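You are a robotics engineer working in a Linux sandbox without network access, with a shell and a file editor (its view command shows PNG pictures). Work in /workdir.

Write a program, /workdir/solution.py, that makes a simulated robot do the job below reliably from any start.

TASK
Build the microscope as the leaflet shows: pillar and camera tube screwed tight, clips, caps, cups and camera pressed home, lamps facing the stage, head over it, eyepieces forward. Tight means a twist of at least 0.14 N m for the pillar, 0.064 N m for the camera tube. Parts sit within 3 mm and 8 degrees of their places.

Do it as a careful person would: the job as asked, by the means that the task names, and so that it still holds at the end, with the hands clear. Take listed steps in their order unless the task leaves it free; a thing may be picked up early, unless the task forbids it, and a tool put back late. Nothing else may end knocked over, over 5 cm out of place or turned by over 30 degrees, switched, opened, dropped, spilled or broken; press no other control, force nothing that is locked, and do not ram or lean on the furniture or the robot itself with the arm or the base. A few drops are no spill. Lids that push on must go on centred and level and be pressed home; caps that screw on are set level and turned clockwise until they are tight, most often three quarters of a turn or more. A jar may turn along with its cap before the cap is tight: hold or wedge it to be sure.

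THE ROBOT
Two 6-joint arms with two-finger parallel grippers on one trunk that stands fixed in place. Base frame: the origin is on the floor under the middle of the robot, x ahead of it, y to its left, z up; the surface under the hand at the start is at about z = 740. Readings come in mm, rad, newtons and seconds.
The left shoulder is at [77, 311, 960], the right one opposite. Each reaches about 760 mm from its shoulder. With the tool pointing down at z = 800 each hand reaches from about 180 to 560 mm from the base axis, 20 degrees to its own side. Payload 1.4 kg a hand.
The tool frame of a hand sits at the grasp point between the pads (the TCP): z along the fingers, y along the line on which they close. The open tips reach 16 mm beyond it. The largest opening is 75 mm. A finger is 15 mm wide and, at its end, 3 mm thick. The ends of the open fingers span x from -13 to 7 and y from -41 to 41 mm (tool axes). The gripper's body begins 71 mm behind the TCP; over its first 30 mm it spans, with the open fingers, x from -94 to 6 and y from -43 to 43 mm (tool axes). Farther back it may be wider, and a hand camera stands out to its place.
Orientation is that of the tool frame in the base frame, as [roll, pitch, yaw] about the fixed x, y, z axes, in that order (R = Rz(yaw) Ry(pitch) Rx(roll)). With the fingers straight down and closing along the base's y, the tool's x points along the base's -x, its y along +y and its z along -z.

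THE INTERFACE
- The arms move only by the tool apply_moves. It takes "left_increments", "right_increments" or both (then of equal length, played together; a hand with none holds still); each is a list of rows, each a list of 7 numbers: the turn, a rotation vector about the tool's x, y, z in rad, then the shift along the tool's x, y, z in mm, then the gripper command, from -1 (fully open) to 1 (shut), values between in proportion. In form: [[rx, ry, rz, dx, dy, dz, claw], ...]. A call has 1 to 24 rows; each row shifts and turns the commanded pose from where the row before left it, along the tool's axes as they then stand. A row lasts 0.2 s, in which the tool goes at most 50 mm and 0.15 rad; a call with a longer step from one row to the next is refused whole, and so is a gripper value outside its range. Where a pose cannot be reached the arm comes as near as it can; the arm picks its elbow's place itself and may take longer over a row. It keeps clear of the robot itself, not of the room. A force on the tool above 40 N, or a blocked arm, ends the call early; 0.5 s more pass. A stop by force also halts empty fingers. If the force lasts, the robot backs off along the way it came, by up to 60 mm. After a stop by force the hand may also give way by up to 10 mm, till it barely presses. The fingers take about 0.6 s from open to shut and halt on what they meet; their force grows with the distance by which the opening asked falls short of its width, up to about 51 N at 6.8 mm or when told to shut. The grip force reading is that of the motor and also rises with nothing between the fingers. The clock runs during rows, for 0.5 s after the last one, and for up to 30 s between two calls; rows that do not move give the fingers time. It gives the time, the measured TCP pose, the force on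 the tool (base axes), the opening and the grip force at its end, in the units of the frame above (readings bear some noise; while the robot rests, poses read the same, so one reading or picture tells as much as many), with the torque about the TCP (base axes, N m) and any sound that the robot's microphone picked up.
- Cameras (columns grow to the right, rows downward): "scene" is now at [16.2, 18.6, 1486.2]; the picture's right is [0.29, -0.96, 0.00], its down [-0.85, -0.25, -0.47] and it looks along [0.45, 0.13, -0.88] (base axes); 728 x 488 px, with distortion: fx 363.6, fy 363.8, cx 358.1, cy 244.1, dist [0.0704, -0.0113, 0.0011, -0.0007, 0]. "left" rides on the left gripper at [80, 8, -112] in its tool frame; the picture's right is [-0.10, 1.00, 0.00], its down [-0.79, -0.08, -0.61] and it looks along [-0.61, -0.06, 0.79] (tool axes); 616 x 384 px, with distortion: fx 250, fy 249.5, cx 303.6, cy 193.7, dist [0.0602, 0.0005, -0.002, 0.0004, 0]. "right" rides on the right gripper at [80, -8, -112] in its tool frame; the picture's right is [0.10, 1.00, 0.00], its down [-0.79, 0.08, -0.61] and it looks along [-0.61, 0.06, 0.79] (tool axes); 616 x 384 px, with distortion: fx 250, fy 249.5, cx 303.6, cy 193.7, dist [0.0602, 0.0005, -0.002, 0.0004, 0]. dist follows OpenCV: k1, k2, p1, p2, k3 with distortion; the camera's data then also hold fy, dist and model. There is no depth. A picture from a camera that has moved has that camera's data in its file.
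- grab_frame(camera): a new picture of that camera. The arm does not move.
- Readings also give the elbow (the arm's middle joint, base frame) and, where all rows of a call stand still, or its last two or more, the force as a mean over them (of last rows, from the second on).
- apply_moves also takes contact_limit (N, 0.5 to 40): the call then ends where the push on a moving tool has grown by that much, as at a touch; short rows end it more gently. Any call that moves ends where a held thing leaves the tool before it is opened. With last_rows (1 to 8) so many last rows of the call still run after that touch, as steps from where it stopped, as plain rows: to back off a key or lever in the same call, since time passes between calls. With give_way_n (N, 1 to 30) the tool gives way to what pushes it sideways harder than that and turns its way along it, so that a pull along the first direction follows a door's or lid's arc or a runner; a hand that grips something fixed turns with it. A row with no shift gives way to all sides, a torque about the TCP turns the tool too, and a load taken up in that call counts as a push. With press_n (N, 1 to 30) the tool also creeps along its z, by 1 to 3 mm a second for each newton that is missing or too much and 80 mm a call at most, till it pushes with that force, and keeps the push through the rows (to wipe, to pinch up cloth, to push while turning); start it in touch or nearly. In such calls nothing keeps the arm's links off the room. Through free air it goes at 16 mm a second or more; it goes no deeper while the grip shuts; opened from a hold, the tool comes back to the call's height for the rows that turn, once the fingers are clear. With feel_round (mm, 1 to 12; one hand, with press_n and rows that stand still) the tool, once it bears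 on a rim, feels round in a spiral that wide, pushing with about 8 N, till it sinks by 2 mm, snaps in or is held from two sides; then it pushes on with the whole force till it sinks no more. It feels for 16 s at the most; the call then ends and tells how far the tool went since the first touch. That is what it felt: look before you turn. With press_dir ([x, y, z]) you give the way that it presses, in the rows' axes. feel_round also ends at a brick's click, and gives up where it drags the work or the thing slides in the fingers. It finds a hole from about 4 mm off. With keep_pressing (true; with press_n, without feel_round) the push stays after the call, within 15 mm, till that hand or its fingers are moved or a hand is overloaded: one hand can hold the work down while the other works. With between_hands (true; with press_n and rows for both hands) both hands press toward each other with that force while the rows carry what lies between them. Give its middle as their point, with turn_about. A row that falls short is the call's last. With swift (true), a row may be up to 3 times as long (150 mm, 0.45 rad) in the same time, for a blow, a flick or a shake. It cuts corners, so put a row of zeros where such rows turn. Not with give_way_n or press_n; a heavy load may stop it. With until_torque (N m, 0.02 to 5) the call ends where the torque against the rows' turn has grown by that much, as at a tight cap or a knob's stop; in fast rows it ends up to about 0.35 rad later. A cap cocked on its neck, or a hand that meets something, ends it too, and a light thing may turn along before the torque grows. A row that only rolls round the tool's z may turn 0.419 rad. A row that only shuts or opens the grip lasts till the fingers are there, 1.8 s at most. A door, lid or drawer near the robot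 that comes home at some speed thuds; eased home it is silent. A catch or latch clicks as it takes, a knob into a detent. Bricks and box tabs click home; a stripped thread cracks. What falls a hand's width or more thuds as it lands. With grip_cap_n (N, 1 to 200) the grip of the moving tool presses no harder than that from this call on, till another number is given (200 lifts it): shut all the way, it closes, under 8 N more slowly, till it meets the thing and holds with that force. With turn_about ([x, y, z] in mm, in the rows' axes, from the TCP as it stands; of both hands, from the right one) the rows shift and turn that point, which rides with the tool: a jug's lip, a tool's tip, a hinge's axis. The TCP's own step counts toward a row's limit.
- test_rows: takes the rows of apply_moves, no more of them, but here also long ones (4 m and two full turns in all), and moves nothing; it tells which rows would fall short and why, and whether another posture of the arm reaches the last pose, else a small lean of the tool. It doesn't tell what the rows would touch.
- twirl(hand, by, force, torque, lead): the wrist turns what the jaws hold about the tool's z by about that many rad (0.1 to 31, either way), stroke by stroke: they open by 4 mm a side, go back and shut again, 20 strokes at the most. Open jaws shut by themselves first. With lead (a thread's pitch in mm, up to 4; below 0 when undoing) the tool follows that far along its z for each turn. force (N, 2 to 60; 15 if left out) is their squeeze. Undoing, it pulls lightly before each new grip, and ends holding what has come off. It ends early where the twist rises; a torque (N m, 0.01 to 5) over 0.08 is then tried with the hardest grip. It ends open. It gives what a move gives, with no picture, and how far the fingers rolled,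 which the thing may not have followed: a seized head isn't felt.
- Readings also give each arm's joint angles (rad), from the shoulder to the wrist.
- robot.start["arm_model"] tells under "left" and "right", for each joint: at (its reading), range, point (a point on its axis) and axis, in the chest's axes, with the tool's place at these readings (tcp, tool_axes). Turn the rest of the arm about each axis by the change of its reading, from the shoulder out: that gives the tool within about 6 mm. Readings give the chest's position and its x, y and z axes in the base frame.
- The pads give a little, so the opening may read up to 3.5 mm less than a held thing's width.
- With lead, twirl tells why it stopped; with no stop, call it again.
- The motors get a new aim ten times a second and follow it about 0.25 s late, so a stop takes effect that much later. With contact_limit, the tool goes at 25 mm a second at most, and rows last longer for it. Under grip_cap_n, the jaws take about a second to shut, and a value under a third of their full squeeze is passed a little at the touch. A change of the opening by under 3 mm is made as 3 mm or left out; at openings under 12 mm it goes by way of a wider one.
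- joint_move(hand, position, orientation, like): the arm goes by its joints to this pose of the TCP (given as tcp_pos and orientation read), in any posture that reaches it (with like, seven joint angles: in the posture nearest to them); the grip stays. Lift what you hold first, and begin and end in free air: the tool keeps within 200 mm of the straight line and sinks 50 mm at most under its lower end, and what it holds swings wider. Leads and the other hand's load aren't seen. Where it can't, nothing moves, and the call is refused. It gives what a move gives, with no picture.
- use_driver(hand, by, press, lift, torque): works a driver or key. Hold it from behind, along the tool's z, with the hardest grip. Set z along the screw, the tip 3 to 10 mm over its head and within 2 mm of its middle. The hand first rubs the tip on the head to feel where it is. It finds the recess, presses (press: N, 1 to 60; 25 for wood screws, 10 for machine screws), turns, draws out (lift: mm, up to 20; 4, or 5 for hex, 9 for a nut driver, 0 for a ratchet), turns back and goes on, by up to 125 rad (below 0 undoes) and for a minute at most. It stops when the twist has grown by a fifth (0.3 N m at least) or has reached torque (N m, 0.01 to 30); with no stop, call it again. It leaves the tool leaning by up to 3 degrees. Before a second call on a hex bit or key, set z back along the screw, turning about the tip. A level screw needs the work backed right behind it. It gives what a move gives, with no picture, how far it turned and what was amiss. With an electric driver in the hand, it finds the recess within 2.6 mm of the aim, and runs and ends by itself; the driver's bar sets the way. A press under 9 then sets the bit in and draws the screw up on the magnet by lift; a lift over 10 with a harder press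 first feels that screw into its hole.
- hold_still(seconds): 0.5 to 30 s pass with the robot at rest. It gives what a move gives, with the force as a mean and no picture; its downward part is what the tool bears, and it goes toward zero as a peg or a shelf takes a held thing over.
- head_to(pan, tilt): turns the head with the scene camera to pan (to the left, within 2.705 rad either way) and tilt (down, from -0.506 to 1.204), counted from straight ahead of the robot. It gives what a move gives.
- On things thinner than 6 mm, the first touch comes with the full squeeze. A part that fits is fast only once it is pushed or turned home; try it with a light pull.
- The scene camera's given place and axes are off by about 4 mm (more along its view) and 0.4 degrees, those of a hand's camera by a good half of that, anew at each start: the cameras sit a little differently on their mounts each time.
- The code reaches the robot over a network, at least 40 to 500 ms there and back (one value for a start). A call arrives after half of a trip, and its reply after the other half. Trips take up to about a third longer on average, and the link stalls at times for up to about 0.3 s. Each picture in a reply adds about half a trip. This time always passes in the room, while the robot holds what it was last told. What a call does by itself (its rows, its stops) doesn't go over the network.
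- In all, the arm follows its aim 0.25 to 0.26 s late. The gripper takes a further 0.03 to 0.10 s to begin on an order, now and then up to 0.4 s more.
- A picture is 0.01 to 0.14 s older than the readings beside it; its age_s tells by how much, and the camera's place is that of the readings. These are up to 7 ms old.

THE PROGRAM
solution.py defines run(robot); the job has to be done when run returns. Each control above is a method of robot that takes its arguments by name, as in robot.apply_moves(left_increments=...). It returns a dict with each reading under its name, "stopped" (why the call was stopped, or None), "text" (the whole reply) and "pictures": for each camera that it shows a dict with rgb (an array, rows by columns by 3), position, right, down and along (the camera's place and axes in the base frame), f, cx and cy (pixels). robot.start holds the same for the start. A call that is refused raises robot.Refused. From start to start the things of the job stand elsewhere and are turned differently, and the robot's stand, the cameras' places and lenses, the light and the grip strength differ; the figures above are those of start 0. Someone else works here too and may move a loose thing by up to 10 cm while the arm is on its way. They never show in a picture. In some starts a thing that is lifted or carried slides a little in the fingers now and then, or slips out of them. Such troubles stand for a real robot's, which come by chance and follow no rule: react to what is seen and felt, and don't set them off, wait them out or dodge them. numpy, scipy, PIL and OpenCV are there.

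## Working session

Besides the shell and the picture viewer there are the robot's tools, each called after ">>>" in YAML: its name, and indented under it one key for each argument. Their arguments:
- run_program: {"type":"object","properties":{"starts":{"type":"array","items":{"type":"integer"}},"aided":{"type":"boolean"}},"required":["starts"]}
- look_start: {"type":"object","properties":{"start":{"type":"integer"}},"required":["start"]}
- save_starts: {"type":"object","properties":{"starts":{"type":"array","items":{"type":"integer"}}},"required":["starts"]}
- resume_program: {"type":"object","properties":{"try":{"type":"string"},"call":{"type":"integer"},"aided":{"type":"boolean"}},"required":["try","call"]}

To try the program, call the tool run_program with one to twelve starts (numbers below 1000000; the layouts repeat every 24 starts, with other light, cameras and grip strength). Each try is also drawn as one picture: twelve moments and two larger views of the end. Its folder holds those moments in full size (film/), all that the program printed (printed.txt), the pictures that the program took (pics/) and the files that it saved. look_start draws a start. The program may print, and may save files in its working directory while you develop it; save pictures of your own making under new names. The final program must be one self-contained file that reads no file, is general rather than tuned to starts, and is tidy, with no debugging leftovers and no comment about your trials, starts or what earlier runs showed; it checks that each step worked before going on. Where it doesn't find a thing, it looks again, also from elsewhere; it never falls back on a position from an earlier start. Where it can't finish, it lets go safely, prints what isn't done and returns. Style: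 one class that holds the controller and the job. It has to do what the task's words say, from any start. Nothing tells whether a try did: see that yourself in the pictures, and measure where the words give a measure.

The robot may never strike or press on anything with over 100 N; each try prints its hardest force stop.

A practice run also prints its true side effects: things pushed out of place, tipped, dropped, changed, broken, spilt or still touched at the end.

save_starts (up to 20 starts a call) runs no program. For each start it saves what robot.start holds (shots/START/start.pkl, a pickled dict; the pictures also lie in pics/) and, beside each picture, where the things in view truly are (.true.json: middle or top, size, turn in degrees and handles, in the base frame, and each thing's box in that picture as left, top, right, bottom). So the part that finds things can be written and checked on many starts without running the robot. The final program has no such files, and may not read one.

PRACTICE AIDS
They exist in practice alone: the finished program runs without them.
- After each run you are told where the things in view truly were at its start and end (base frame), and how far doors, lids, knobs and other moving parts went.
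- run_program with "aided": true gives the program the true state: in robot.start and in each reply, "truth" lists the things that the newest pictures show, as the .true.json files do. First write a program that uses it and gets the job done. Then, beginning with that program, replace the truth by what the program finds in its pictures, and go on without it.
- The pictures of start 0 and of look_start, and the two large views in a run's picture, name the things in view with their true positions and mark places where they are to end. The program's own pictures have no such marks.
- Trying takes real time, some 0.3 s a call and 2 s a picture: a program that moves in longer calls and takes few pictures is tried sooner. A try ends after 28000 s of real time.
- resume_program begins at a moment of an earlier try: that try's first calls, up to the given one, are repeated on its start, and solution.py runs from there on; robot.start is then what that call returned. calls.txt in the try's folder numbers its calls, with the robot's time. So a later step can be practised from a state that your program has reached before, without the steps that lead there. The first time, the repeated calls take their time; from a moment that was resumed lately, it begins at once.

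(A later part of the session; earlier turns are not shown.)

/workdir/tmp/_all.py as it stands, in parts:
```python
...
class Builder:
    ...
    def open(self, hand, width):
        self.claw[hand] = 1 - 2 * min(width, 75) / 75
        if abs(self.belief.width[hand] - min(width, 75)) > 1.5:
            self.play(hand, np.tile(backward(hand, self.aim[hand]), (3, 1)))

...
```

```bash
cd /workdir; for s in 3 13 18; do echo == $s; grep SAVED runs/033_start$s/log.txt | awk '{print $1,$4,$6,$8,$10}' | tr '\n' ';'; echo; done; cat dev/cfg.py; cat dev/sol_mech.py; cat dev/brief.py | head -40
```

```text
== 3
80 search 221 65 424;113 filter 304 67 500;143 plate 355 70 551;214 clip 478 84 682;429 clip 820 100 1014;836 lamp 1436 122 1900;911 lamp 1578 131 2040;1052 pillar 1891 136 2390;1092 sleeve 1963 140 2481;1187 arm 2126 148 2706;1241 cap 2222 151 2830;1276 head 2282 156 2917;1449 tube 2622 171 3346;1490 head 2689 176 3438;1509 arm 2716 177 3479;1561 camera 2803 179 3607;1602 eyepiece 2883 185 3710;1809 eyepiece 3176 193 4142;1907 cup 3321 198 4387;1952 cup 3398 201 4484;
== 13
86 search 217 56 392;108 search 303 61 452;150 filter 374 63 526;181 plate 426 66 576;569 clip 988 81 1135;604 search 1066 87 1210;925 clip 1540 102 1805;999 lamp 1653 107 1929;1064 lamp 1759 113 2042;1214 pillar 2071 118 2394;1251 sleeve 2135 120 2480;1291 arm 2204 124 2593;1343 cap 2288 128 2698;1373 search 2351 135 2760;1781 head 2991 171 3527;
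== 18
92 search 239 67 443;124 filter 325 69 516;198 plate 449 74 629;242 search 563 95 733;291 search 685 120 843;336 search 792 128 925;408 search 953 145 1076;428 clip 996 153 1122;506 clip 1171 187 1304;570 lamp 1287 192 1454;792 lamp 1668 220 1942;988 pillar 2051 226 2335;1027 sleeve 2120 228 2425;1101 arm 2251 234 2595;1172 cap 2377 240 2738;1267 search 2581 254 2959;1293 search 2647 260 3008;1293 head 2647 261 3009;
LIMIT=75
exec(open('/workdir/dev/harness.py').read())
def run(robot):
    global AIDED
    AIDED='truth' in robot.start; b=Dev(Tap(robot)); cfg={}; exec(open('/workdir/dev/cfg.py').read(),cfg)
    b.limit=cfg.get('LIMIT',999); S=int(os.getcwd().split('start')[-1].split('_')[0])
    if cfg.get('STATE'): b.restore(glob.glob('/workdir/runs/'+cfg['STATE'])[0]); b.survey=lambda:None
    try:
        if 'before' in cfg: cfg['before'](b,P,np,S)
        b.build(); b.note('== END')
    except SystemExit: b.note('== TIME UP')
    except Exception: LOG.write('CRASH '+traceback.format_exc())
"brief.py RUN from to [regex of lines to drop]: log with pecks folded"
import sys,re,glob
run=glob.glob('/workdir/runs/*'+sys.argv[1])[-1]; a,b=int(sys.argv[2]),int(sys.argv[3]); drop=sys.argv[4] if len(sys.argv)>4 else 'review scene|held |SAVED|find |push |lowered|SOUND|stamped|STOP|SEARCH '
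out=[];pk=0;last=None
for l in open(run+'/log.txt'):
    w=l.split()
    if not w: continue
    n=w[0] if w[0].isdigit() else (w[1] if len(w)>1 and w[1].isdigit() else None)
    if n is None or not a<=int(n)<=b or re.search(drop,l): continue
    l=re.sub(r'\s+',' ',l.strip()).replace('[ ','[').replace(' ]',']').replace('stopped in ','').replace('; the commanded pose is now the measured one','').replace('the force on the tool passed its limit at','F').replace('(the readings are from after the stop)','')
    if ' poised ' in l or ' dipped ' in l:
        if 'P' in sys.argv[5:]: print(l[:150]); continue
        pk+=' poised ' in l; continue
    if pk: print('  (%d pecks)'%pk); pk=0
    k=l.split(' ',1)[1]
    if k!=last: print(l[:150])
    last=k
```

```bash
cd /workdir; cat src/b_shapes.py; cat dev/show.py dev/lib.py
```

```text
# ---------------------------------------------------------------- shapes made of turned and flat-sided pieces

MAT, WHITE, BLACK, METAL, BLUE, TRAY, CREAM, HAND, NOTHING = range(9)
COLOURS = np.array([[100, 148, 122], [210, 212, 206], [48, 49, 50], [160, 165, 162], [45, 92, 175],
                    [88, 90, 100], [215, 220, 180], [52, 55, 54], [130, 140, 135]], float)


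def lathe(profile, at=(0, 0, 0), axis=Z):
    """A turned piece: (radius, height, material up to the next point) round its section."""
    return "lathe", np.array(profile, float), np.array(at, float), unit(axis)


def rod(start, end, radius, material):
    length = np.linalg.norm(np.subtract(end, start))
    section = [(0, 0), (radius, 0), (radius, length), (0, length)]
    return lathe([(r, z, material) for r, z in section], start, np.subtract(end, start))


def solid(corners, material, rounding=0.0):
    return "solid", np.array(corners, float), material, rounding


def block(low, high, material, rounding=0.0, pose=None):
    corners = [(x, y, z) for x in (low[0] + rounding, high[0] - rounding) for y in (low[1] + rounding, high[1] - rounding)
               for z in (low[2] + rounding, high[2] - rounding)]
    return solid(corners if pose is None else apply(pose, corners), material, rounding)


class Shape:
    """Gives a thing's outlines as seen from any point, what rays meet on it and how far points are from it."""

    def __init__(self, *pieces, bores=(), spacing=2.5):
        self.bores = bores
        self.lathes = [piece[1:] for piece in pieces if piece[0] == "lathe"]
        self.templates = {}
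        cones, self.solids, rims, flanks, ridges, cloud = [], [], [], [], [], []
        for piece in pieces:
            if piece[0] == "lathe":
                self._add_lathe(*piece[1:], spacing, cones, rims, flanks, cloud)
            else:
                self._add_solid(*piece[1:], spacing, ridges, cloud)
        self.cones = np.array(cones).reshape(-1, 11)
        self.rims = np.concatenate(rims) if rims else np.zeros((0, 6))
        self.flanks = np.concatenate(flanks) if flanks else np.zeros((0, 8))
        self.ridges = np.concatenate(ridges) if ridges else np.zeros((0, 13))
        self.cloud = np.concatenate(cloud)
        self.sparse = self.cloud[np.unique((self.cloud / 9).round(), axis=0, return_index=True)[1]]
        self.low, self.high = self.cloud.min(0), self.cloud.max(0)
        self.middle = (self.low + self.high) / 2
        hull = ConvexHull(self.cloud).equations
        self.hull = hull[:, :3], -hull[:, 3] - hull[:, :3] @ self.sparse.mean(0)
        self.radius = np.linalg.norm(self.cloud - self.middle, axis=1).max() + 1

    @staticmethod
    def _add_lathe(profile, at, axis, spacing, cones, rims, flanks, cloud):
        u = unit(cross(axis, X if abs(axis[0]) < 0.9 else Y))
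        v = cross(axis, u)

        def ring(radius, height, step):
            a = np.linspace(0, 2 * math.pi, int(np.clip(2 * math.pi * radius / step, 12, 72)), endpoint=False)[:, None]
            return at + height * axis + radius * (np.cos(a) * u + np.sin(a) * v), np.cos(a) * v - np.sin(a) * u

        for radius, height, _ in profile:
            if radius > 0:
                rims.append(np.hstack(ring(radius, height, spacing)))
        for (r0, z0, material), (r1, z1, _) in zip(profile, profile[1:]):
            cones.append([*at, *axis, r0, z0, r1, z1, material])
            for f in np.linspace(0, 1, int(math.hypot(r1 - r0, z1 - z0) / 6) + 2):
                cloud.append(ring(r0 + f * (r1 - r0), z0 + f * (z1 - z0), 6)[0])
            if abs(z1 - z0) > 1.4:
                count = max(1, int(abs(z1 - z0) / spacing))
                f = (np.arange(count)[:, None] + 0.5) / count
                flanks.append(np.hstack([at + (z0 + f * (z1 - z0)) * axis, np.tile(axis, (count, 1)),
                                         r0 + f * (r1 - r0), np.full((count, 1), (r1 - r0) / (z1 - z0))]))

    def _add_solid(self, corners, material, rounding, spacing, ridges, cloud):
        hull = ConvexHull(corners)
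        planes = np.unique(hull.equations.round(5), axis=0)
        planes[:, 3] -= 0.7 * rounding
        self.solids.append((planes, material))
        found = []
        for i, near in enumerate(hull.neighbors):
            for j in near[near > i]:
                n0, n1 = hull.equations[i, :3], hull.equations[j, :3]
                if n0 @ n1 < 0.9999:
                    found.append((tuple(np.intersect1d(hull.simplices[i], hull.simplices[j])), n0, n1))
        for ends, n0, n1 in sorted(found, key=lambda edge: edge[0]):
            a, b = corners[list(ends)]
            count = int(np.clip(np.linalg.norm(b - a) / spacing, 1, 48))
            points = a + (np.arange(count)[:, None] + 0.5) / count * (b - a)
            ridges.append(np.hstack([points, np.tile([*unit(b - a), *n0, *n1, rounding], (count, 1))]))
            cloud.append(np.vstack([a, points[::2], b]) + rounding * unit(n0 + n1))

    def outline(self, eye):
        """Points on the edges that an eye may see, their directions, and which of them exist for this eye."""
        middle, axis, radius, slope = self.flanks[:, :3], self.flanks[:, 3:6], self.flanks[:, 6:7], self.flanks[:, 7:8]
        up = ((eye - middle) * axis).sum(1, keepdims=True)
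        out = eye - middle - up * axis
        cosine = (radius + slope * up) / np.maximum(np.linalg.norm(out, axis=1, keepdims=True), 1e-6)
        sine = np.sqrt(np.maximum(1 - cosine ** 2, 0))
        sides = [cosine * unit(out) + way * sine * cross(axis, unit(out)) for way in (1, -1)]
        point, along, n0, n1 = (self.ridges[:, i:i + 3] for i in (0, 3, 6, 9))
        normal = unit(cross(along, point - eye))
        normal *= np.sign((normal * (n0 + n1)).sum(1, keepdims=True))
        grazed = (((eye - point) * n0).sum(1) > 0) != (((eye - point) * n1).sum(1) > 0)
        normal[~grazed] = unit(n0 + n1)[~grazed]
        points = [self.rims[:, :3], *(middle + radius * side for side in sides), point + self.ridges[:, 12:] * normal]
        directions = [self.rims[:, 3:], *(unit(axis + slope * side) for side in sides), along]
        exists = [np.ones(len(self.rims), bool), sine[:, 0] > 0, sine[:, 0] > 0, grazed | (self.ridges[:, 12] == 0)]
        return np.concatenate(points), np.concatenate(directions), np.concatenate(exists)

    def cast(self, eye, rays):
        """How far each unit ray from the eye goes to this shape, and the material it meets."""
        depth, material = np.full(len(rays), np.inf), np.full(len(rays), NOTHING)
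        gap = self.middle - eye
        ahead = rays @ gap
        near = np.flatnonzero((gap @ gap - ahead ** 2 < self.radius ** 2) & (ahead > -self.radius))
        if not len(near):
            return depth, material
        rays, hits, kinds = rays[near], [], []
        with np.errstate(all="ignore"):
            if len(self.cones):
                start, axis = eye - self.cones[:, :3], self.cones[:, 3:6]
                r0, z0, r1, z1, kind = self.cones[:, 6:].T
                height, climb = (start * axis).sum(1), rays @ axis.T
                a, b, c = 1 - climb ** 2, rays @ start.T - height * climb, (start ** 2).sum(1) - height ** 2
                flat = np.abs(z1 - z0) < 1e-2
                t = (z0[flat] - height[flat]) / climb[:, flat]
                off = (a[:, flat] * t + 2 * b[:, flat]) * t + c[flat]
                hits.append(np.where((t > 0) & ((off - r0[flat] ** 2) * (off - r1[flat] ** 2) <= 0), t, np.inf))
                kinds.append(kind[flat])
                r0, z0, r1, z1, height, climb = r0[~flat], z0[~flat], r1[~flat], z1[~flat], height[~flat], climb[:, ~flat]
                slope = (r1 - r0) / (z1 - z0)
                wide, widen = r0 + slope * (height - z0), slope * climb
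                a, b, c = a[:, ~flat] - widen ** 2, b[:, ~flat] - wide * widen, c[~flat] - wide ** 2
                root = np.sqrt(b * b - a * c)
                for t in ((-b - root) / a, (-b + root) / a):
                    z = height + t * climb
                    hits.append(np.where((t > 0) & ((z - z0) * (z - z1) <= 0), t, np.inf))
                    kinds.append(kind[~flat])
            for planes, kind in self.solids:
                closing = rays @ planes[:, :3].T
                t = -(planes[:, :3] @ eye + planes[:, 3]) / closing
                enter = np.where(closing < 0, t, -np.inf).max(1)
                met = (enter > 0) & (enter < np.where(closing >= 0, t, np.inf).min(1))
                for x, y, radius in self.bores:
                    met &= np.hypot(eye[0] + enter * rays[:, 0] - x, eye[1] + enter * rays[:, 1] - y) > radius
                hits.append(np.where(met, enter, np.inf)[:, None])
                kinds.append([kind])
        hits = np.hstack(hits)
        first = hits.argmin(1)
        depth[near] = hits[np.arange(len(near)), first]
        material[near] = np.concatenate(kinds)[first]
        return depth, material

    def distance(self, points):
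        """The distance of points from the surface, below zero inside."""
        least = np.full(len(points), np.inf)
        for profile, at, axis in self.lathes:
            z = ((points - at) @ axis)[:, None]
            r = np.sqrt(np.maximum(((points - at) ** 2).sum(1, keepdims=True) - z * z, 0)) - profile[:-1, 0]
            z = z - profile[:-1, 1]
            dr, dz = np.diff(profile[:, :2], axis=0).T
            f = np.clip((r * dr + z * dz) / (dr * dr + dz * dz + 1e-9), 0, 1)
            inside = (((z >= 0) != (z >= dz)) & ((z * dr - r * dz) * dz > 0)).sum(1) % 2
            least = np.minimum(least, np.sqrt(((r - f * dr) ** 2 + (z - f * dz) ** 2).min(1)) * (1 - 2 * inside))
        for planes, _ in self.solids:
            out = points @ planes[:, :3].T + planes[:, 3]
            out = np.linalg.norm(np.maximum(out, 0), axis=1) + np.minimum(out.max(1), 0)
            for x, y, radius in self.bores:
                out = np.maximum(out, radius - np.hypot(points[:, 0] - x, points[:, 1] - y))
            least = np.minimum(least, out)
        return least


"show.py RUN call[:kind] ... -> tmp/m.png (crops round the kind, or whole)"
import sys,os,glob,pickle,importlib.util
from lib import *
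import lib; sys.modules['prog']=lib
def undump(f):
    u=pickle.Unpickler(open(f,'rb')); u.persistent_load=lambda k:SHAPES[k]; return u.load()
def seen(run,n):
    name,rgb,K,D,read,B=undump(f'{run}/seen/{n}.pkl'); p=Picture(dict(rgb=rgb,f=K[0,0],fy=K[1,1],cx=K[0,2],cy=K[1,2],dist=D,position=read[:3,3],right=read[:3,0],down=read[:3,1],along=read[:3,2])); return name,p,B
def rundir(a): return sorted(glob.glob('/workdir/runs/*'))[-1] if a=='-' else glob.glob('/workdir/runs/*'+a)[-1]
if __name__=='__main__':
    run=rundir(sys.argv[1]); ims=[]; S=int(os.environ.get('S',330))
    for a in sys.argv[2:]:
        n,_,k=a.partition(':'); name,p,B=seen(run,n); C=B.camera(name,p)[0]; sc=B.scene(); raw=k.endswith('!'); k=k.rstrip('!'); z=1
        if '*' in k: k,z=k.split('*'); z=float(z)
        if k:
            ts=[t for t in B.things if t.kind==k]; c=apply(B.pose(name),np.zeros(3)) if name in SIDE else C[:3,3]; t=min(ts,key=lambda t:np.linalg.norm(B.pose(t)[:3,3]-c))
            m=apply(inverse(C)@B.pose(t),t.shape.middle); u=p.project(m); r=z*(t.shape.radius+14)*p.lens[0,0]/m[2]; box=(u[0]-r,u[1]-r,u[0]+r,u[1]+r)
            im=overlay(p,C,sc,[] if raw else range(len(B.things)),zoom=S/2/r,box=box,flip=name!='scene')
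        else: im=overlay(p,C,sc,[] if raw else range(len(B.things)),zoom=1,flip=name!='scene')
        cv2.putText(im,n,(3,14),0,0.5,(0,255,255),1); ims.append(im)
    mont(ims,'/workdir/tmp/m.png',min(len(ims),int(os.environ.get('C',4))))
import glob,pickle,json,sys,time
_src=''.join(open(f).read() for f in sorted(glob.glob('/workdir/src/[a-z]_*.py')))
open('/workdir/tmp/_all.py','w').write(_src)
exec(compile(_src,'/workdir/tmp/_all.py','exec'))
np.set_printoptions(precision=2,suppress=True,linewidth=200)
from mont import mont
def overlay(pic,camera,scene,idx=None,zoom=3,box=None,flip=True,size=None,alledges=False):
    pts=[]
    for i in (range(len(scene)) if idx is None else idx):
        if alledges:
            sh,po=scene[i]; seen=inverse(camera)@po; p,_,ex=sh.outline(inverse(seen)[:3,3]); p=apply(seen,p[ex]); p=p[p[:,2]>15]
            if len(p):
                far=np.linalg.norm(p,axis=1); p=p[cast(scene,camera,p/far[:,None])[0]>far-1.2]; pts+=[(u,(0,255,255)) for u in pic.project(p)]
            continue
        e=Edges(pic,camera,scene,i)
        if e.count:
            e.measure(3)
            t,w=e.match(np.zeros(e.count),0.9)
            pts+=[(u,(0,255,0) if k>0.5*w0 else (0,0,255)) for u,k,w0 in zip(e.pixels,w,e.weight)]
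    if box=='auto':
        P=np.array([u for u,_ in pts]) if pts else np.array([[0,0],[615,383.]]); c=(P.min(0)+P.max(0))/2; r=(P.max(0)-P.min(0)).max()/2+12
        box=(c[0]-r,c[1]-r,c[0]+r,c[1]+r); zoom=(size or 400)/(2*r)
    if box is None: box=(0,0,pic.width,pic.height)
    W,H=int(round((box[2]-box[0])*zoom)),int(round((box[3]-box[1])*zoom))
    M=np.array([[-zoom,0,zoom*box[2]],[0,-zoom,zoom*box[3]]],float) if flip else np.array([[zoom,0,-zoom*box[0]],[0,zoom,-zoom*box[1]]],float)
    im=cv2.warpAffine(pic.rgb[...,::-1],M,(W,H),flags=cv2.INTER_CUBIC); im=(255*(im/255.)**0.75).astype(np.uint8)
    for u,c in pts:
        v=M[:,:2]@u+M[:,2]; cv2.circle(im,(int(v[0]*16),int(v[1]*16)),18,c,-1,cv2.LINE_AA,4)
    return im
def truth_pose(t,shape):
    R=rot([0,0,t['yaw']*DEG]); return frame(np.array(t['centre'])-R@shape.middle,R)
def alltruth(s):
    seen={}
    for c in ['scene','left','right']:
        for t in json.load(open(f'/workdir/shots/{s}/pics/000_{c}.true.json'))['things']: seen[(t['name'],tuple(t['centre']))]=t
    return list(seen.values())

NAMES={'microscope base':'base','blue filter':'filter','stage plate':'plate','spot lamp':'lamp','spacer sleeve':'sleeve','focus arm':'arm','microscope head':'head','eyepiece':'eyepiece','stage clip':'clip','pillar':'pillar','pillar cap':'cap','camera tube':'tube','microscope camera':'camera','eye cup':'cup'}
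def true_things(s,T=None):
    "kind, pose, exact"
    out=[]
    for t in T or alltruth(s%24):
        k=NAMES.get(t['name'])
        if k is None: continue
        R=spin(2,t['yaw']*DEG); exact=t['tilt'] in (0,90)
        if t['tilt']>45:
            R=R@{'clip':spin(2,math.pi/2)@spin(1,-math.pi/2),'lamp':spin(2,math.pi/2)@spin(1,math.pi/2),'head':spin(0,t['tilt']*DEG) if t['tilt']<80 else spin(1,math.pi/2)}.get(k,spin(1,math.pi/2))
        out.append((k,frame(np.array(t['centre'])-R@SHAPES[k].middle,R),exact))
        if k in('plate','pillar') and T is None: out.append(('wide tray' if k=='plate' else 'small tray',frame([*t['centre'][:2],740],spin(2,t['yaw']*DEG)),True))
    return out
def feed(B,r):
    for h in SIDE: B.take_reading(h,joint_angles(r,h),r[h+'_width'])
def surveys(): return {int(f.split('start')[1]):f for f in sorted(glob.glob('/workdir/runs/01[012]_start*'))}

def mat_of(pic,C):
    c=pic.smooth; green=(c[...,1]>1.2*c[...,0])&(c[...,1]>1.06*c[...,2]); n,lab,stt,_=cv2.connectedComponentsWithStats(green.astype(np.uint8)); k=1+stt[1:,4].argmax()
    px=np.argwhere(lab==k)[:,::-1]; R=pic.rays(px)@C[:3,:3].T; W=C[:3,3]+R*((740-C[2,3])/R[:,2:]); return np.percentile(W[:,:2],[0.2,99.8],axis=0)
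def true_belief(s):
    B=Belief(); pic=Picture([e for e in pickle.load(open(surveys()[s]+'/log.pkl','rb')) if 'pic' in e][0]['pic']); m=mat_of(pic,pic.read)
    for h in SIDE: B.take_reading(h,PARK.copy(),75)
    for k,p,ex in true_things(s): B.add(k,p,doubt(1,1))
    b=[t for t in B.things if t.kind=='base'][0]
    back=min((745,795,845,893,942,991,1040),key=lambda v:abs(v-m[1,0])); left=min((438,488,538,588,638,688),key=lambda v:abs(v-m[1,1]))
    B.mat=np.array([[back-700,left-978],[back,left]],float); B.add('leaflet',leaflet_of(pic,pic.read,B.mat)[0],doubt(1,1))
    return B
def leaflet_of(pic,C,mat):
    c=pic.smooth; green=((c[...,1]>1.2*c[...,0])&(c[...,1]>1.06*c[...,2])).astype(np.float32); white=(c.min(2)>1.0*np.median(c[green>0][:,1])).astype(np.float32)*(1-green)
    L=rot(38*DEG*Y); ys=np.linspace(-210,210,22); zs=np.linspace(10,120,6)
    def rim(d): return np.array([(0,y,d) for y in ys]+[(0,w*(218-d),z) for z in zs for w in(1,-1)])@L.T
    g=np.mgrid[mat[1,0]-290:mat[1,0]-160:4,mat[:,1].mean()-200:mat[:,1].mean()+200:6,-9:9.1:1.5].reshape(3,-1).T
    P=inverse(C)@frames(np.c_[g[:,:2],np.full(len(g),TABLE)],spin(2,g[:,2]*DEG))
    sc=sum((pic.sample(pic.project(spread(P,rim(d))),white)+pic.sample(pic.project(spread(P,rim(-d))),green)).mean(1) for d in (4,9))
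    return C@P[sc.argmax()],sc.max()/4

def found_belief(s):
    B=Belief(); pic=Picture([e for e in pickle.load(open(surveys()[s]+'/log.pkl','rb')) if 'pic' in e][0]['pic']); B.mat=find_mat(pic,pic.read)[0]
    for h in SIDE: B.take_reading(h,PARK.copy(),75)
    for t,(k,p) in zip(B.things,pickle.load(open(f'/workdir/tmp/found_{s}.pkl','rb'))): B.place(t,p,doubt(1,1))
    return B
```

```bash
cd /workdir/dev; python brief.py 033_start13 181 569 'review scene|held |SAVED|find |lowered|stamped|STOP|SEARCH |poised' P | cut -c1-130 | head -90
```

```text
181 confirm plate 0.86 [-0.2 -0.2 0.1] tilt 0.07 yaw 0.00 ~[-0.8 -0.5 -0.2] t0/0 y-75.0 z761.0
181 == DONE plate
181 plan clip 9.33 ((left 15.12) (left 59.97))
185 review left (0.71) ~[-3. 1.2 -0.9] t90/90 y141.0 z745.0
187 review left (0.72) ~[-3.1 1.3 -1.] t90/90 y141.0 z745.0
191 grasp clip [-0.0 0.1 -0.2|-0.0 0.2 0.2] 9.50 11.00
193 review left (0.72) ~[-3.1 1.9 -0.3] t89/90 y136.0 z766.0
197 review left (0.75) ~[-3. -3.4 -1.2] t89/91 y-66.0 z767.0
201 down [-0.3 0.9 -0.9|0.3 -0.0 -0.1]
204 review left (0.62) ~[-1.8 -2. -0.5] t90/90 y-30.0 z745.0
204 plan clip 5.81 ((left 59.97))
208 review left (0.73) ~[-1.9 -1.8 -0.5] t91/90 y-30.0 z745.0
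210 review left (0.77) ~[-1.9 -1.8 -0.6] t91/90 y-30.0 z745.0
220 grasp clip [-0.5 0.9 -1.8|0.3 0.5 0.3] 9.50 11.00
222 review left (0.72) ~[-1.5 -2.3 -3.2] t90/91 y150.0 z771.0
226 review left (0.71 0.81) ~[-0.4 -2.3 0.6] t2/1 y116.0 z785.0
231 watch ((0.62 0.79) (0.69 0.78)) [-0.4 -0.5 13.6] ~[0.3 -2.8 0.7] t0/1 y115.0 z778.0
249 dipped 8 [3.4 -0.9 8.]
250 push 3 [3.1 -0.7 8.2] [2. 0.9 5.7]
251 push 0 [2.6 0.2 8.1] [1.5 0.8 -0.2]
263 dipped 8 [1.7 -1.9 7.8]
264 push 3 [1.6 -2.6 8.6] [-1.3 -0.7 3.6]
265 push 0 [0.5 -1.5 7.7] [-3. -1.1 0.8]
277 dipped 8 [1.3 -0.5 8.2]
278 push 3 [0.7 -1.3 8.5] [2.9 1.1 5.]
279 push 0 [1.2 -0.6 8.] [-2.1 -0.1 1.4]
284 watch ((0.69 0.71) (0.65 0.73)) [0.8 0.6 11.6] ~[0.2 -3.4 0.6] t1/2 y114.0 z776.0
290 dipped 8 [-2.5 0.6 5.1]
291 push 3 [-1.5 0.3 1.5] [-3. -1.7 2.]
293 MOVED clip 0.73 0.82 [0.0 -0.1 0.2|3.8 0.7 -0.0] ~[-0.3 -2.5 -0.] t1/0 y114.0 z766.0
293 watch ((0.53 0.69) (0.00 0.58)) [-1.3 1.7 1.] ~[0.1 -2.3 -0.1] t4/0 y114.0 z766.0
294 push 0 [-1.8 1.6 0.4] [1.2 1.2 1.1]
310 dipped 8 [-3.2 -0.7 6.8]
311 push 3 [-2.4 -0.2 8.5] [-2.4 -1. 5.]
312 push 0 [-2.1 0.5 8.9] [-2.1 -1.5 -0.9]
323 dipped 8 [-0.6 -2.1 7.6]
324 push 3 [-0.9 -2.2 8.5] [2.1 0.8 4.5]
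325 push 0 [-2.6 -0.3 8.9] [-0.9 -0.9 0.2]
329 watch ((0.63 0.72) (0.67 0.61)) [-0.4 -2.4 13.2] ~[-0.5 -2.9 1.3] t6/4 y111.0 z777.0
344 dipped 8 [-0.2 -2. 7.7]
345 push 3 [-0.5 -3.6 8.8] [4.3 2.3 4.1]
346 push 0 [0.3 -1.7 8.3] [-1.1 -1. 0.4]
358 dipped 8 [2.6 -0.3 7.9]
359 push 3 [2.5 -1.3 8.7] [7. 0.5 3.1]
360 push 0 [2.1 -1.2 8.2] [3.5 0.7 0.2]
380 dipped 8 [-3.1 0.8 8.1]
381 push 3 [-3.2 1.3 9.7] [-2. 0.6 4.5]
382 push 0 [-3.1 2. 8.7] [-3.6 -0.1 1.]
385 watch ((0.60 0.72) (0.72 0.78)) [-1.6 2.3 11.3] ~[-0.6 -2.1 0.5] t0/1 y112.0 z776.0
393 dipped 8 [1.4 -2.7 8.3]
394 push 3 [1.4 -2.1 7.7] [1.3 -0.9 4.4]
395 push 0 [0.7 -1.3 8.1] [-1.4 -0.6 0.8]
403 dipped 8 [-2.5 2.6 8.2]
404 push 3 [-2.2 2. 8.9] [3.4 0.8 5.5]
405 push 0 [-3. 1.2 8.] [2.7 0.7 1.2]
418 dipped 8 [1.7 -2.6 8.2]
419 push 3 [1.8 -1.6 7.7] [2.7 -0.1 4.2]
420 push 0 [2. -0.8 7.9] [6.3 1.8 1.1]
424 watch ((0.63 0.73) (0.72 0.77)) [0.2 -1. 11.4] ~[-0.1 -2.1 0.7] t1/1 y110.0 z776.0
435 dipped 8 [-2.9 2.3 8.]
436 push 3 [-3.3 1.3 7.5] [1.7 1.4 5.]
437 push 0 [-3.3 1.6 7.8] [-0.3 0.7 1.9]
446 dipped 8 [-0.5 -2.9 7.9]
447 push 3 [-0.7 -2.2 8.3] [4.5 0.3 4.4]
448 push 0 [-2.6 -0.5 7.1] [4.2 0.9 -0.2]
459 dipped 8 [1. 1.1 8.4]
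460 push 3 [0.4 0.7 7.6] [2.3 1.6 4.4]
461 push 0 [0.9 1.3 7.6] [0.9 0.7 1.3]
465 watch ((0.62 0.72) (0.74 0.74)) [-0.8 3.1 11.4] ~[-0.8 -3.5 -0.4] t1/1 y109.0 z777.0
483 dipped 8 [-3.1 -2.4 8.]
484 push 3 [-2.9 -1.9 8.6] [4.4 -0.5 5.1]
485 push 0 [-4.1 -0.8 8.6] [3.4 -0.4 2.4]
495 dipped 8 [1. 0.9 7.7]
496 push 3 [0.5 1. 7.1] [0. -0.2 5.5]
497 push 0 [0.8 1.8 7.9] [-0.7 -0.9 1.5]
517 dipped 8 [-3.1 -0.5 6.2]
518 push 3 [-2. -0.2 0.8] [2.8 -0.7 2.7]
520 watch ((0.56 0.68) (None 0.60)) [-1.1 0.1 0.9] ~[-0.8 -1.6 0.5] t2/2 y109.0 z766.0
523 push 6 [-0.6 0.3 0.8] [1.4 -0.6 7.1]
524 push 9 [-1.5 -0.6 0.3] [-3.7 -1.8 11.]
SOUND 525 heard: snap snap
525 push 12 [-1.5 -1.3 -0.1] [-1.8 -1.6 14.7]
526 push 0.00 [-1.3 0. -1.2] [2.4 -2.2 0.3]
529 confirm clip 0.70 [-0.4 0. -0.2] tilt 0.66 yaw 89.07 ~[0.2 -1.7 1.] t1/0 y109.0 z764.0
529 stroke clip left -89.07 -89.07 30.52 [0. 0. 9.5]
534 review left (0.40) ~[0.2 -1.7 1.] t1/0 y109.0 z764.0
536 review left (0.37) ~[0.2 -1.7 1.] t1/0 y109.0 z764.0
545 grasp clip [0.1 -0.1 0.2|-0.3 0.0 0.0] 9.50 11.00
SOUND 546 heard: pop pop
546 swivel -89.07 -88.81 -0.07
```

```bash
cd /workdir; cat > dev/pecks.py <<'EOF'
"pecks.py RUN: pecks per entry and calls per step"
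import sys,glob,re,collections
out=collections.defaultdict(list); calls=collections.defaultdict(list)
for d in sorted(glob.glob('/workdir/runs/%s_start*'%sys.argv[1])):
    kind=None;n=0;last=0;s=d.split('start')[1]
    for l in open(d+'/log.txt'):
        w=l.split()
        if len(w)<3: continue
        if w[1]=='plan': kind=w[2]
        if w[1] in('poised','rubbed'): n+=1
        elif w[1] in('confirm','TROUBLE') and n: out[kind].append(str(n)+('T' if w[1]=='TROUBLE' else '')+('/'+s if n>3 else '')); n=0
        if w[1]=='==' and w[2] in('DONE','FAILED'): calls[w[3]].append(str(int(w[0])-last)+('F' if w[2]=='FAILED' else '')); last=int(w[0])
for k in calls: print(k,'| pecks',' '.join(out[k]),'| calls',' '.join(calls[k]))
EOF
python dev/pecks.py 033
```

```text
filter | pecks 1 1 1 1 1 1 1 1 1 1 1 | calls 104 110 217 150 140 305F 124 101 113 162 165 108
plate | pecks 1 1 1 1 1 1 1 1 1 1 1 1 | calls 35 45 38 31 39 262F 74 32 30 42 62 39
clip | pecks 1 14T/0 1 2 1 18/13 15/13 6/17 1 1 1 6/3 1 1 16T/6 10/6 18T/8 | calls 141 244F 54 220 219 348F 388 356 80F 0F 277 244F 230F 78F 180 122 71 215 228F 214F 656 149F 805F 60F
lamp | pecks 18T/0 18T/0 4/0 1 1 1 1 2 3 1 1 1 1 1T 2 1 4/2 18T/3 4/3 1 1 1 1 18T/6 1 2 1 | calls 750 63 65 293 109 151 74 65 0F 0F 88 558F 64 222 86 177 407 75 173F 104 80 411F 45 239
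pillar | pecks 1 1 1 1 1 1 4/18 6/2 1 1 18T/6 1 | calls 150 201 154 150 148 145 196 428F 141 169 339F 163
sleeve | pecks 1 1 1 1 1 1 1 1 1 | calls 41 38 45 37 36 39 40 35 38
arm | pecks 1 1 1 1 1 1 1 1 6/8 | calls 72 40 9 62 40 37 74 95 19 77 160
cap | pecks 5/0 1 1 1 1 1 2 1 1 | calls 85 50 46 52 211 71 54 50 97
head | pecks 1 8T/12 1T 18T/13 3T 1 | calls 104F 43 14 438F 295F 121F 35 41 313F 80F
tube | pecks 1 1T 1 | calls 148 173
camera | pecks 1T 1 | calls 247F 52
eyepiece | pecks 1 11/3 | calls 210F 213F 41 207
cup | pecks 5/3 1 | calls 98 45
```

```bash
cd /workdir; for s in 0 6 8; do echo == $s; grep -E "watch|TROUBLE|MOVED|plan |DONE|FAILED|confirm" runs/033_start$s/log.txt | awk '$1>300 && $1<1500' | sed 's/  */ /g; s/\[ /[/g; s/stopped in //' | cut -c1-125 | awk '/watch/{c++; if(c%3!=1) next} !/watch/{c=0} {print}' | head -34; done
```

```text
== 0
308 plan clip 8.47 ((left 59.99))
334 MOVED clip 0.46 0.54 [-1.5 2.7 2.1|-8.2 1.4 5.4]
335 watch ((0.68 0.86) (0.56 0.80)) [-0.1 1.1 16.1] ~[-1.6 -4.3 0.2] t7/2 y103.0 z781.0
385 MOVED clip 0.41 0.52 [1.7 -0.7 1.7|-1.0 -0.4 0.6]
386 watch ((0.58 0.84) (0.72 0.82)) [1.2 6.3 16.4] ~[-1.2 -4.1 0.1] t2/5 y91.0 z782.0
449 MOVED clip 0.62 0.74 [-0.2 -0.3 0.7|8.8 0.6 0.5] ~[1.3 -4.6 -1.2] t8/18 y135.0 z786.0
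449 watch ((0.32 0.84) (0.72 0.82)) [11.5 12.9 17.4] ~[2.2 -4.5 -0.7] t16/18 y135.0 z786.0
494 TROUBLE the left arm stopped: row 4 (left hand): the force on the tool passed its limit at 41 N (the readings are from af
499 TROUBLE in recovery there is no place to lay the clip down
500 TROUBLE in recovery there is no place to lay the clip down
501 TROUBLE in recovery there is no place to lay the clip down
502 TROUBLE in recovery there is no place to lay the clip down
502 plan clip 1.16 ((left 52.49))
507 TROUBLE the left arm cannot reach
508 TROUBLE in recovery there is no place to lay the clip down
509 TROUBLE in recovery there is no place to lay the clip down
510 TROUBLE in recovery there is no place to lay the clip down
511 TROUBLE in recovery there is no place to lay the clip down
511 plan clip 3.76 ((left 37.51))
514 TROUBLE the left arm cannot reach
515 TROUBLE in recovery there is no place to lay the clip down
516 TROUBLE in recovery there is no place to lay the clip down
517 TROUBLE in recovery there is no place to lay the clip down
517 TROUBLE in recovery the left arm cannot reach
517 plan clip 4.57 ((right 37.51))
519 TROUBLE the right arm finds no free way
520 TROUBLE in recovery there is no place to lay the clip down
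521 TROUBLE in recovery there is no place to lay the clip down
522 TROUBLE in recovery there is no place to lay the clip down
523 TROUBLE in recovery there is no place to lay the clip down
523 plan clip inf ()
523 TROUBLE no hand reaches the clip and its seat
524 TROUBLE in recovery there is no place to lay the clip down
524 TROUBLE in recovery the left arm cannot reach
== 6
312 plan clip 3.27 ((right 60.01))
340 watch ((0.46 0.86) (0.70 0.80)) [-1.2 -1.9 10.7] ~[-1.9 -1.1 -0.2] t1/1 y-85.0 z776.0
458 MOVED clip 0.33 0.57 [3.8 -1.8 -0.9|10.2 1.4 3.9]
459 watch ((0.62 0.85) (0.73 0.74)) [-2.1 2.5 0.2] ~[1.7 -0.6 -0.1] t11/2 y-82.0 z765.0
491 MOVED clip 0.56 0.69 [2.5 0.8 -0.4|18.3 0.2 2.8]
492 watch ((0.64 0.85) (0.39 0.83)) [-7.3 5. 11.7] ~[4.6 -0.7 -0.7] t21/4 y-84.0 z776.0
521 MOVED clip 0.20 0.64 [4.0 -6.8 -2.6|-6.2 1.0 -0.0]
522 watch ((0.66 0.37) (0.04 0.00)) [14.2 12.5 10.3] ~[9.1 -4.1 -2.9] t7/26 y-88.0 z778.0
542 MOVED clip 0.20 0.45 [-1.2 -10.5 4.5|-31.2 2.7 -1.4] ~[8.7 -2.4 -4.3] t1/24 y-86.0 z773.0
542 watch ((0.66 0.73) (0.46 0.83)) [19.8 -5.8 7.6] ~[8.2 -11.7 -0.8] t32/24 y-86.0 z773.0
575 MOVED clip 0.26 0.60 [1.7 1.7 5.7|-26.8 3.6 0.1]
576 watch ((0.62 0.85) (None None)) [2. -1. 6.5] ~[9.9 -0.6 -3.9] t22/19 y-86.0 z776.0
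577 TROUBLE the right arm stopped: row 5 (right hand): the force on the tool passed its limit at 40 N (the readings are from 
593 MOVED clip 0.39 0.60 [-0.1 12.4 -3.0|1.4 0.6 9.4]
595 plan clip 8.82 ((right 1.92) (right 59.97))
618 plan clip 5.03 ((right 59.96))
636 MOVED clip 0.14 0.77 [-2.4 3.9 -0.4|-0.2 0.5 -0.0]
645 watch ((0.64 0.68) (None 0.85)) [0.4 -3.2 12. ] ~[-1.9 -0.6 1. ] t1/1 y-156.0 z776.0
788 watch ((0.72 0.72) (None 0.85)) [-4.3 3.7 13.8] ~[-0.3 0.9 0.9] t0/1 y-158.0 z778.0
808 confirm clip 0.83 [0.1 -0. -0.2] tilt 0.56 yaw -75.28 ~[0.3 1.4 -0.3] t1/0 y-157.0 z765.0
834 confirm clip 0.50 [0.1 -0.3 -0.3] tilt 1.03 yaw -18.65 ~[-4. -4. 0.5] t1/0 y-124.0 z764.0
854 confirm clip 0.26 [0. -0.3 -0.3] tilt 0.95 yaw -0.21 ~[-2.5 -4.3 -1.4] t1/0 y-106.0 z766.0
857 confirm clip 0.24 [0. -0.3 -0.3] tilt 0.95 yaw -0.20 ~[-2.5 -4.3 -1.4] t1/0 y-106.0 z766.0
859 MOVED clip 0.38 0.66 [-1.1 3.7 2.7|1.1 3.6 -14.0] ~[-2.5 -4.3 -1.4] t1/0 y-106.0 z766.0
859 confirm clip 0.67 [0.1 -1.8 1.3] tilt 2.94 yaw -15.20
883 confirm clip 0.55 [-1.3 -1.1 0.8] tilt 3.78 yaw -0.55 ~[-1.8 0.3 0.4] t4/0 y-88.0 z766.0
883 == DONE clip 
883 plan clip inf ()
891 MOVED head 0.33 0.59 [1.8 -0.6 -1.5|-2.0 0.4 4.3]
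898 TROUBLE the head is not in the grip
911 plan clip inf ()
923 TROUBLE the head is not in the grip
936 plan clip inf ()
952 TROUBLE the clip has been moved
== 8
311 plan clip 5.24 ((left 59.97))
325 MOVED clip 0.29 0.56 [1.6 2.4 -0.3|2.6 -1.7 -1.5]
339 plan clip 5.22 ((left 59.96))
353 MOVED clip 0.13 0.57 [2.8 4.9 0.3|2.7 -1.7 -1.3]
362 plan clip 5.24 ((left 59.96))
376 MOVED clip 0.08 0.59 [1.9 3.4 -0.3|2.3 -1.6 -1.2]
385 TROUBLE the clip cannot be taken the right way
387 plan clip 8.12 ((left 59.96))
391 TROUBLE the cup has been moved
411 plan clip 8.64 ((right 30.06) (right 60.00))
442 plan clip 4.99 ((right 59.99))
448 MOVED clip 0.52 0.76 [2.3 -1.2 -3.0|-1.5 -1.3 -1.2]
454 TROUBLE something is in the way at the clip
458 plan clip 9.68 ((right 1.92) (right 59.98))
486 MOVED clip 0.16 0.57 [0.4 -11.1 -2.3|3.1 6.9 9.8]
486 plan clip 8.88 ((right 7.74) (right 59.98))
503 MOVED clip 0.58 0.66 [-1.0 -0.2 -0.9|-5.8 -9.7 0.6]
513 plan clip 4.90 ((right 59.96))
528 MOVED clip 0.16 0.72 [4.1 -7.9 -1.6|-3.9 -1.8 -0.2]
538 plan clip 4.36 ((right 59.96))
552 MOVED clip 0.17 0.70 [4.4 -7.8 -2.2|-4.9 -2.7 -0.3]
562 plan clip 4.81 ((right 59.95))
576 MOVED clip 0.14 0.68 [3.4 -6.4 -0.0|-3.6 -1.9 -0.1]
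585 plan clip 4.77 ((right 59.95))
598 TROUBLE something is in the way at the clip
602 plan clip 7.37 ((left 44.99))
631 watch ((0.41 0.81) (0.10 0.83)) [-1.2 -0.8 13.1] ~[-0.5 2.4 3.9] t1/2 y107.0 z774.0
651 MOVED clip 0.27 0.52 [-0.6 3.0 0.8|2.5 0.5 -0.2]
652 watch ((0.56 0.78) (0.26 0.67)) [-3.4 -1.8 5.3] ~[-1.4 2.7 4.2] t4/2 y108.0 z766.0
697 MOVED clip 0.42 0.64 [0.9 -2.2 -2.2|-4.9 -1.2 0.1]
698 MOVED clip 0.12 0.62 [-0.8 4.5 -13.0|-1.9 0.3 0.5] ~[-1.1 -0.9 0.6] t6/5 y108.0 z774.0
698 watch ((0.61 0.83) (0.00 0.82)) [1.1 3. -3.2] ~[-1. 3.6 -12.5] t8/5 y108.0 z774.0
706 MOVED clip 0.31 0.58 [0.4 -3.7 15.3|-35.0 -5.6 -0.0]
707 watch ((0.60 0.82) (0.13 0.82)) [8.1 -1.3 17. ] ~[-0.4 1.4 4.8] t32/4 y108.0 z774.0
```

```bash
cd /workdir/dev; ls ../runs/033_start13/seen | sort -n | awk -F. '$1>185 && $1<300{printf "%s ",$1}'; echo; S=300 C=5 python show.py 033_start13 '187:clip!' '222:clip!' '230:clip!' '231:clip!' '536:clip!' 187:clip 222:clip 230:clip 231:clip 536:clip
```

```text
187 193 196 197 204 207 208 210 222 226 230 231 283 284 292 293 
```

View /workdir/tmp/m.png

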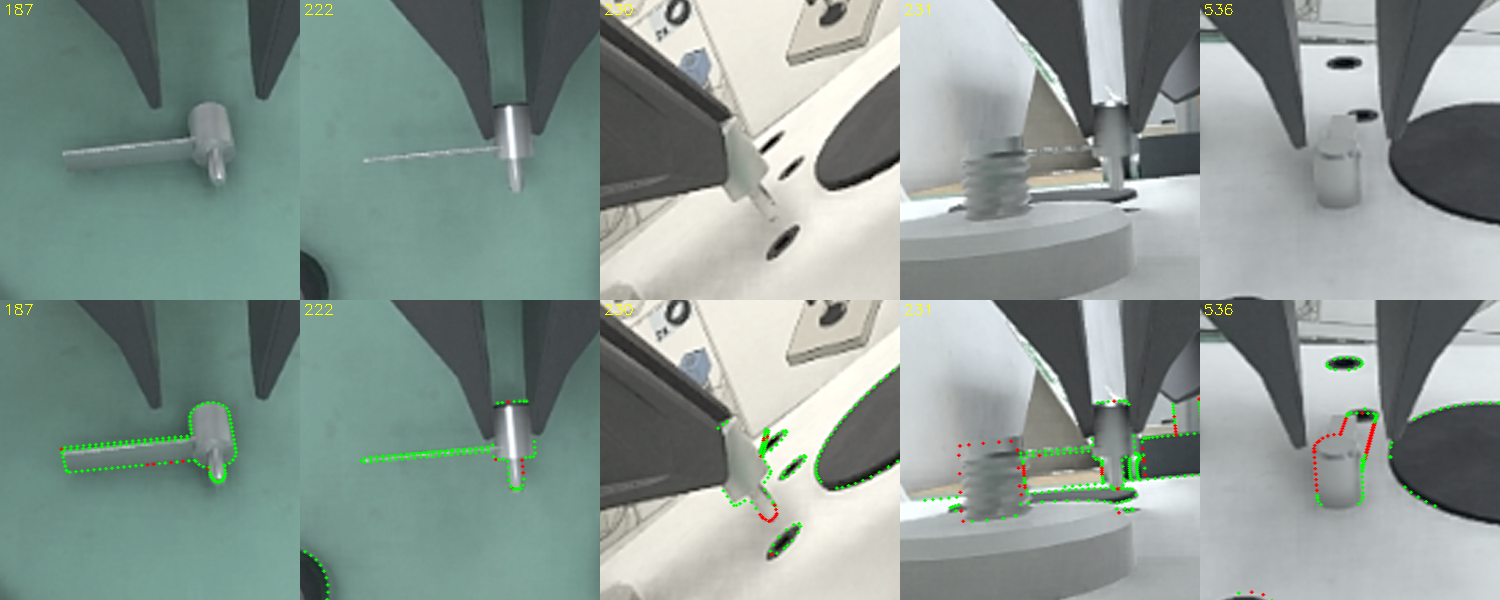

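```bash
cd /workdir/dev; python brief.py 033_start12 110 200 'review scene|held |SAVED|find |SEARCH ' P | cut -c1-140 | head -22; echo; python brief.py 033_start16 125 230 'review scene|held |SAVED|find |SEARCH ' P | cut -c1-140 | head -24; grep -h "confirm plate" ../runs/033*/log.txt | cut -c1-120
```

```text
133 SEARCHED (clip[-126. -204. -2.]) MB 270
133 plan filter 1.58 ((left 37.50))
137 review left (0.81) ~[-1.1 3.3 0.7] t1/0 y-84.0 z755.0
139 review left (0.82) ~[-1.2 3.3 0.6] t1/0 y-84.0 z755.0
146 grasp filter [0.4 -0.4 0.7|-0.1 -0.1 -0.2] 38.40 40.00
148 review left (0.82) ~[-1.3 3.8 -0.6] t2/4 y-84.0 z779.0
152 review left (0.72 0.81) ~[0.5 0.1 -0.5] t1/2 y169.0 z778.0
152 TROUBLE the clip has been moved
SOUND 157 heard: thud thud
183 SEARCHED () MB 270
183 plan filter 1.74 ((left 37.48))
188 review left (0.69) ~[-1.3 0.5 -0.7] t7/168 y-20.0 z746.0
190 review left (0.72) ~[-1.5 0.6 -0.9] t9/168 y-20.0 z746.0
196 grasp filter [0.5 -0.4 0.2|0.3 0.0 0.1] 38.40 40.00
198 review left (0.76) ~[-1.2 1.5 -1.1] t10/168 y-20.0 z769.0

132 poised [0. 0.] [-0.1 0.4 -0.3|0.2 0.1 0.1]
133 dipped 6.50 [-0.3 -0.8 4.2]
135 watch ((0.66 0.80) (0.81 0.78)) [0.1 -1. 4.] ~[0.1 -0.6 -0.2] t1/0 y173.0 z761.0
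140 confirm filter 0.86 [0.2 -0.1 0.2] tilt 0.04 yaw -0.00 ~[-0. -0.6 -0.] t0/0 y173.0 z757.0
140 == DONE filter
140 plan plate 1.58 ((left 45.01))
145 review left (0.63) ~[-2.3 1.8 -0.6] t1/0 y-92.0 z756.0
147 review left (0.51) ~[-2.3 1.8 -0.5] t1/0 y-92.0 z756.0
154 grasp plate [-0.5 0.1 -0.4|0.6 0.4 0.2] 58.00 60.00
156 review left (0.74) ~[-2. 1.6 -0.6] t0/1 y-92.0 z778.0
160 review left (0.84 0.79) ~[-0.1 -1.1 -0.3] t1/0 y-172.0 z776.0
164 MOVED plate 0.67 0.81 [-0.4 -1.8 -1.0|5.2 1.8 -0.3]
165 watch ((0.85 0.79) (0.00 0.76)) [-0.4 -1.5 6.1] ~[-0.4 -3.4 -2.2] t6/0 y-173.0 z769.0
168 poised [0. 0.] [0.3 -0.2 0.1|-0.1 0.0 -0.0]
172 dipped 3.50 [1.1 1.2 3.9]
174 watch ((0.82 0.78) (0.50 0.76)) [0.9 1. 4.] ~[-1. -3.2 -2.3] t2/5 y-172.0 z767.0
179 confirm plate 0.56 [-0.4 0.3 1.3] tilt 0.59 yaw -0.00 ~[-1.6 -0.9 -1.] t1/4 y-172.0 z763.0
179 == DONE plate
179 plan clip inf ()
179 room lamp 0
179 room clip 0
179 room pillar 1
185 review right (0.66) ~[1.7 -2.1 -0.6] t0/0 y-91.0 z824.0
187 review right (0.71) ~[1.7 -2.1 -0.4] t0/0 y-91.0 z824.0
139 confirm plate 0.87 [-0.  -0.1 -0.2] tilt 0.04 yaw 0.00 ~[ 0.  -0.7 -0.5] t0/0 y176.0 z761.0
155 confirm plate 0.83 [-0.7  0.5  0.6] tilt 0.54 yaw 0.00 ~[-0.4 -1.8 -1.7] t1/3 y147.0 z763.0
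255 confirm plate 0.86 [ 0.1 -0.7  3.8] tilt 2.03 yaw -0.07
181 confirm plate 0.86 [-0.2 -0.2  0.1] tilt 0.07 yaw 0.00 ~[-0.8 -0.5 -0.2] t0/0 y-75.0 z761.0
179 confirm plate 0.56 [-0.4  0.3  1.3] tilt 0.59 yaw -0.00 ~[-1.6 -0.9 -1. ] t1/4 y-172.0 z763.0
162 confirm plate 0.86 [-3.6  1.5  2.6] tilt 4.47 yaw -8.18
198 confirm plate 0.87 [-0.2 -0.2 -0.3] tilt 0.03 yaw 0.00 ~[-0.1 -0.1 -0.6] t0/0 y3.0 z761.0
133 confirm plate 0.87 [-0.2  0.  -0.3] tilt 0.02 yaw 0.00 ~[ 0.1  0.2 -0.6] t0/0 y152.0 z761.0
143 confirm plate 0.87 [ 0.  -0.1  0.2] tilt 0.03 yaw 0.00 ~[ 0.1  0.9 -0.1] t0/0 y84.0 z761.0
204 confirm plate 0.56 [-0.1 -0.1  0.4] tilt 0.49 yaw -0.00 ~[-1.1 -2.  -1.9] t0/4 y-164.0 z763.0
227 confirm plate 0.87 [ 0.3 -0.2 -0.1] tilt 0.05 yaw -0.00 ~[-1.  -1.2 -0.3] t0/0 y164.0 z761.0
147 confirm plate 0.86 [0.5 0.2 2.1] tilt 7.02 yaw -3.50
```

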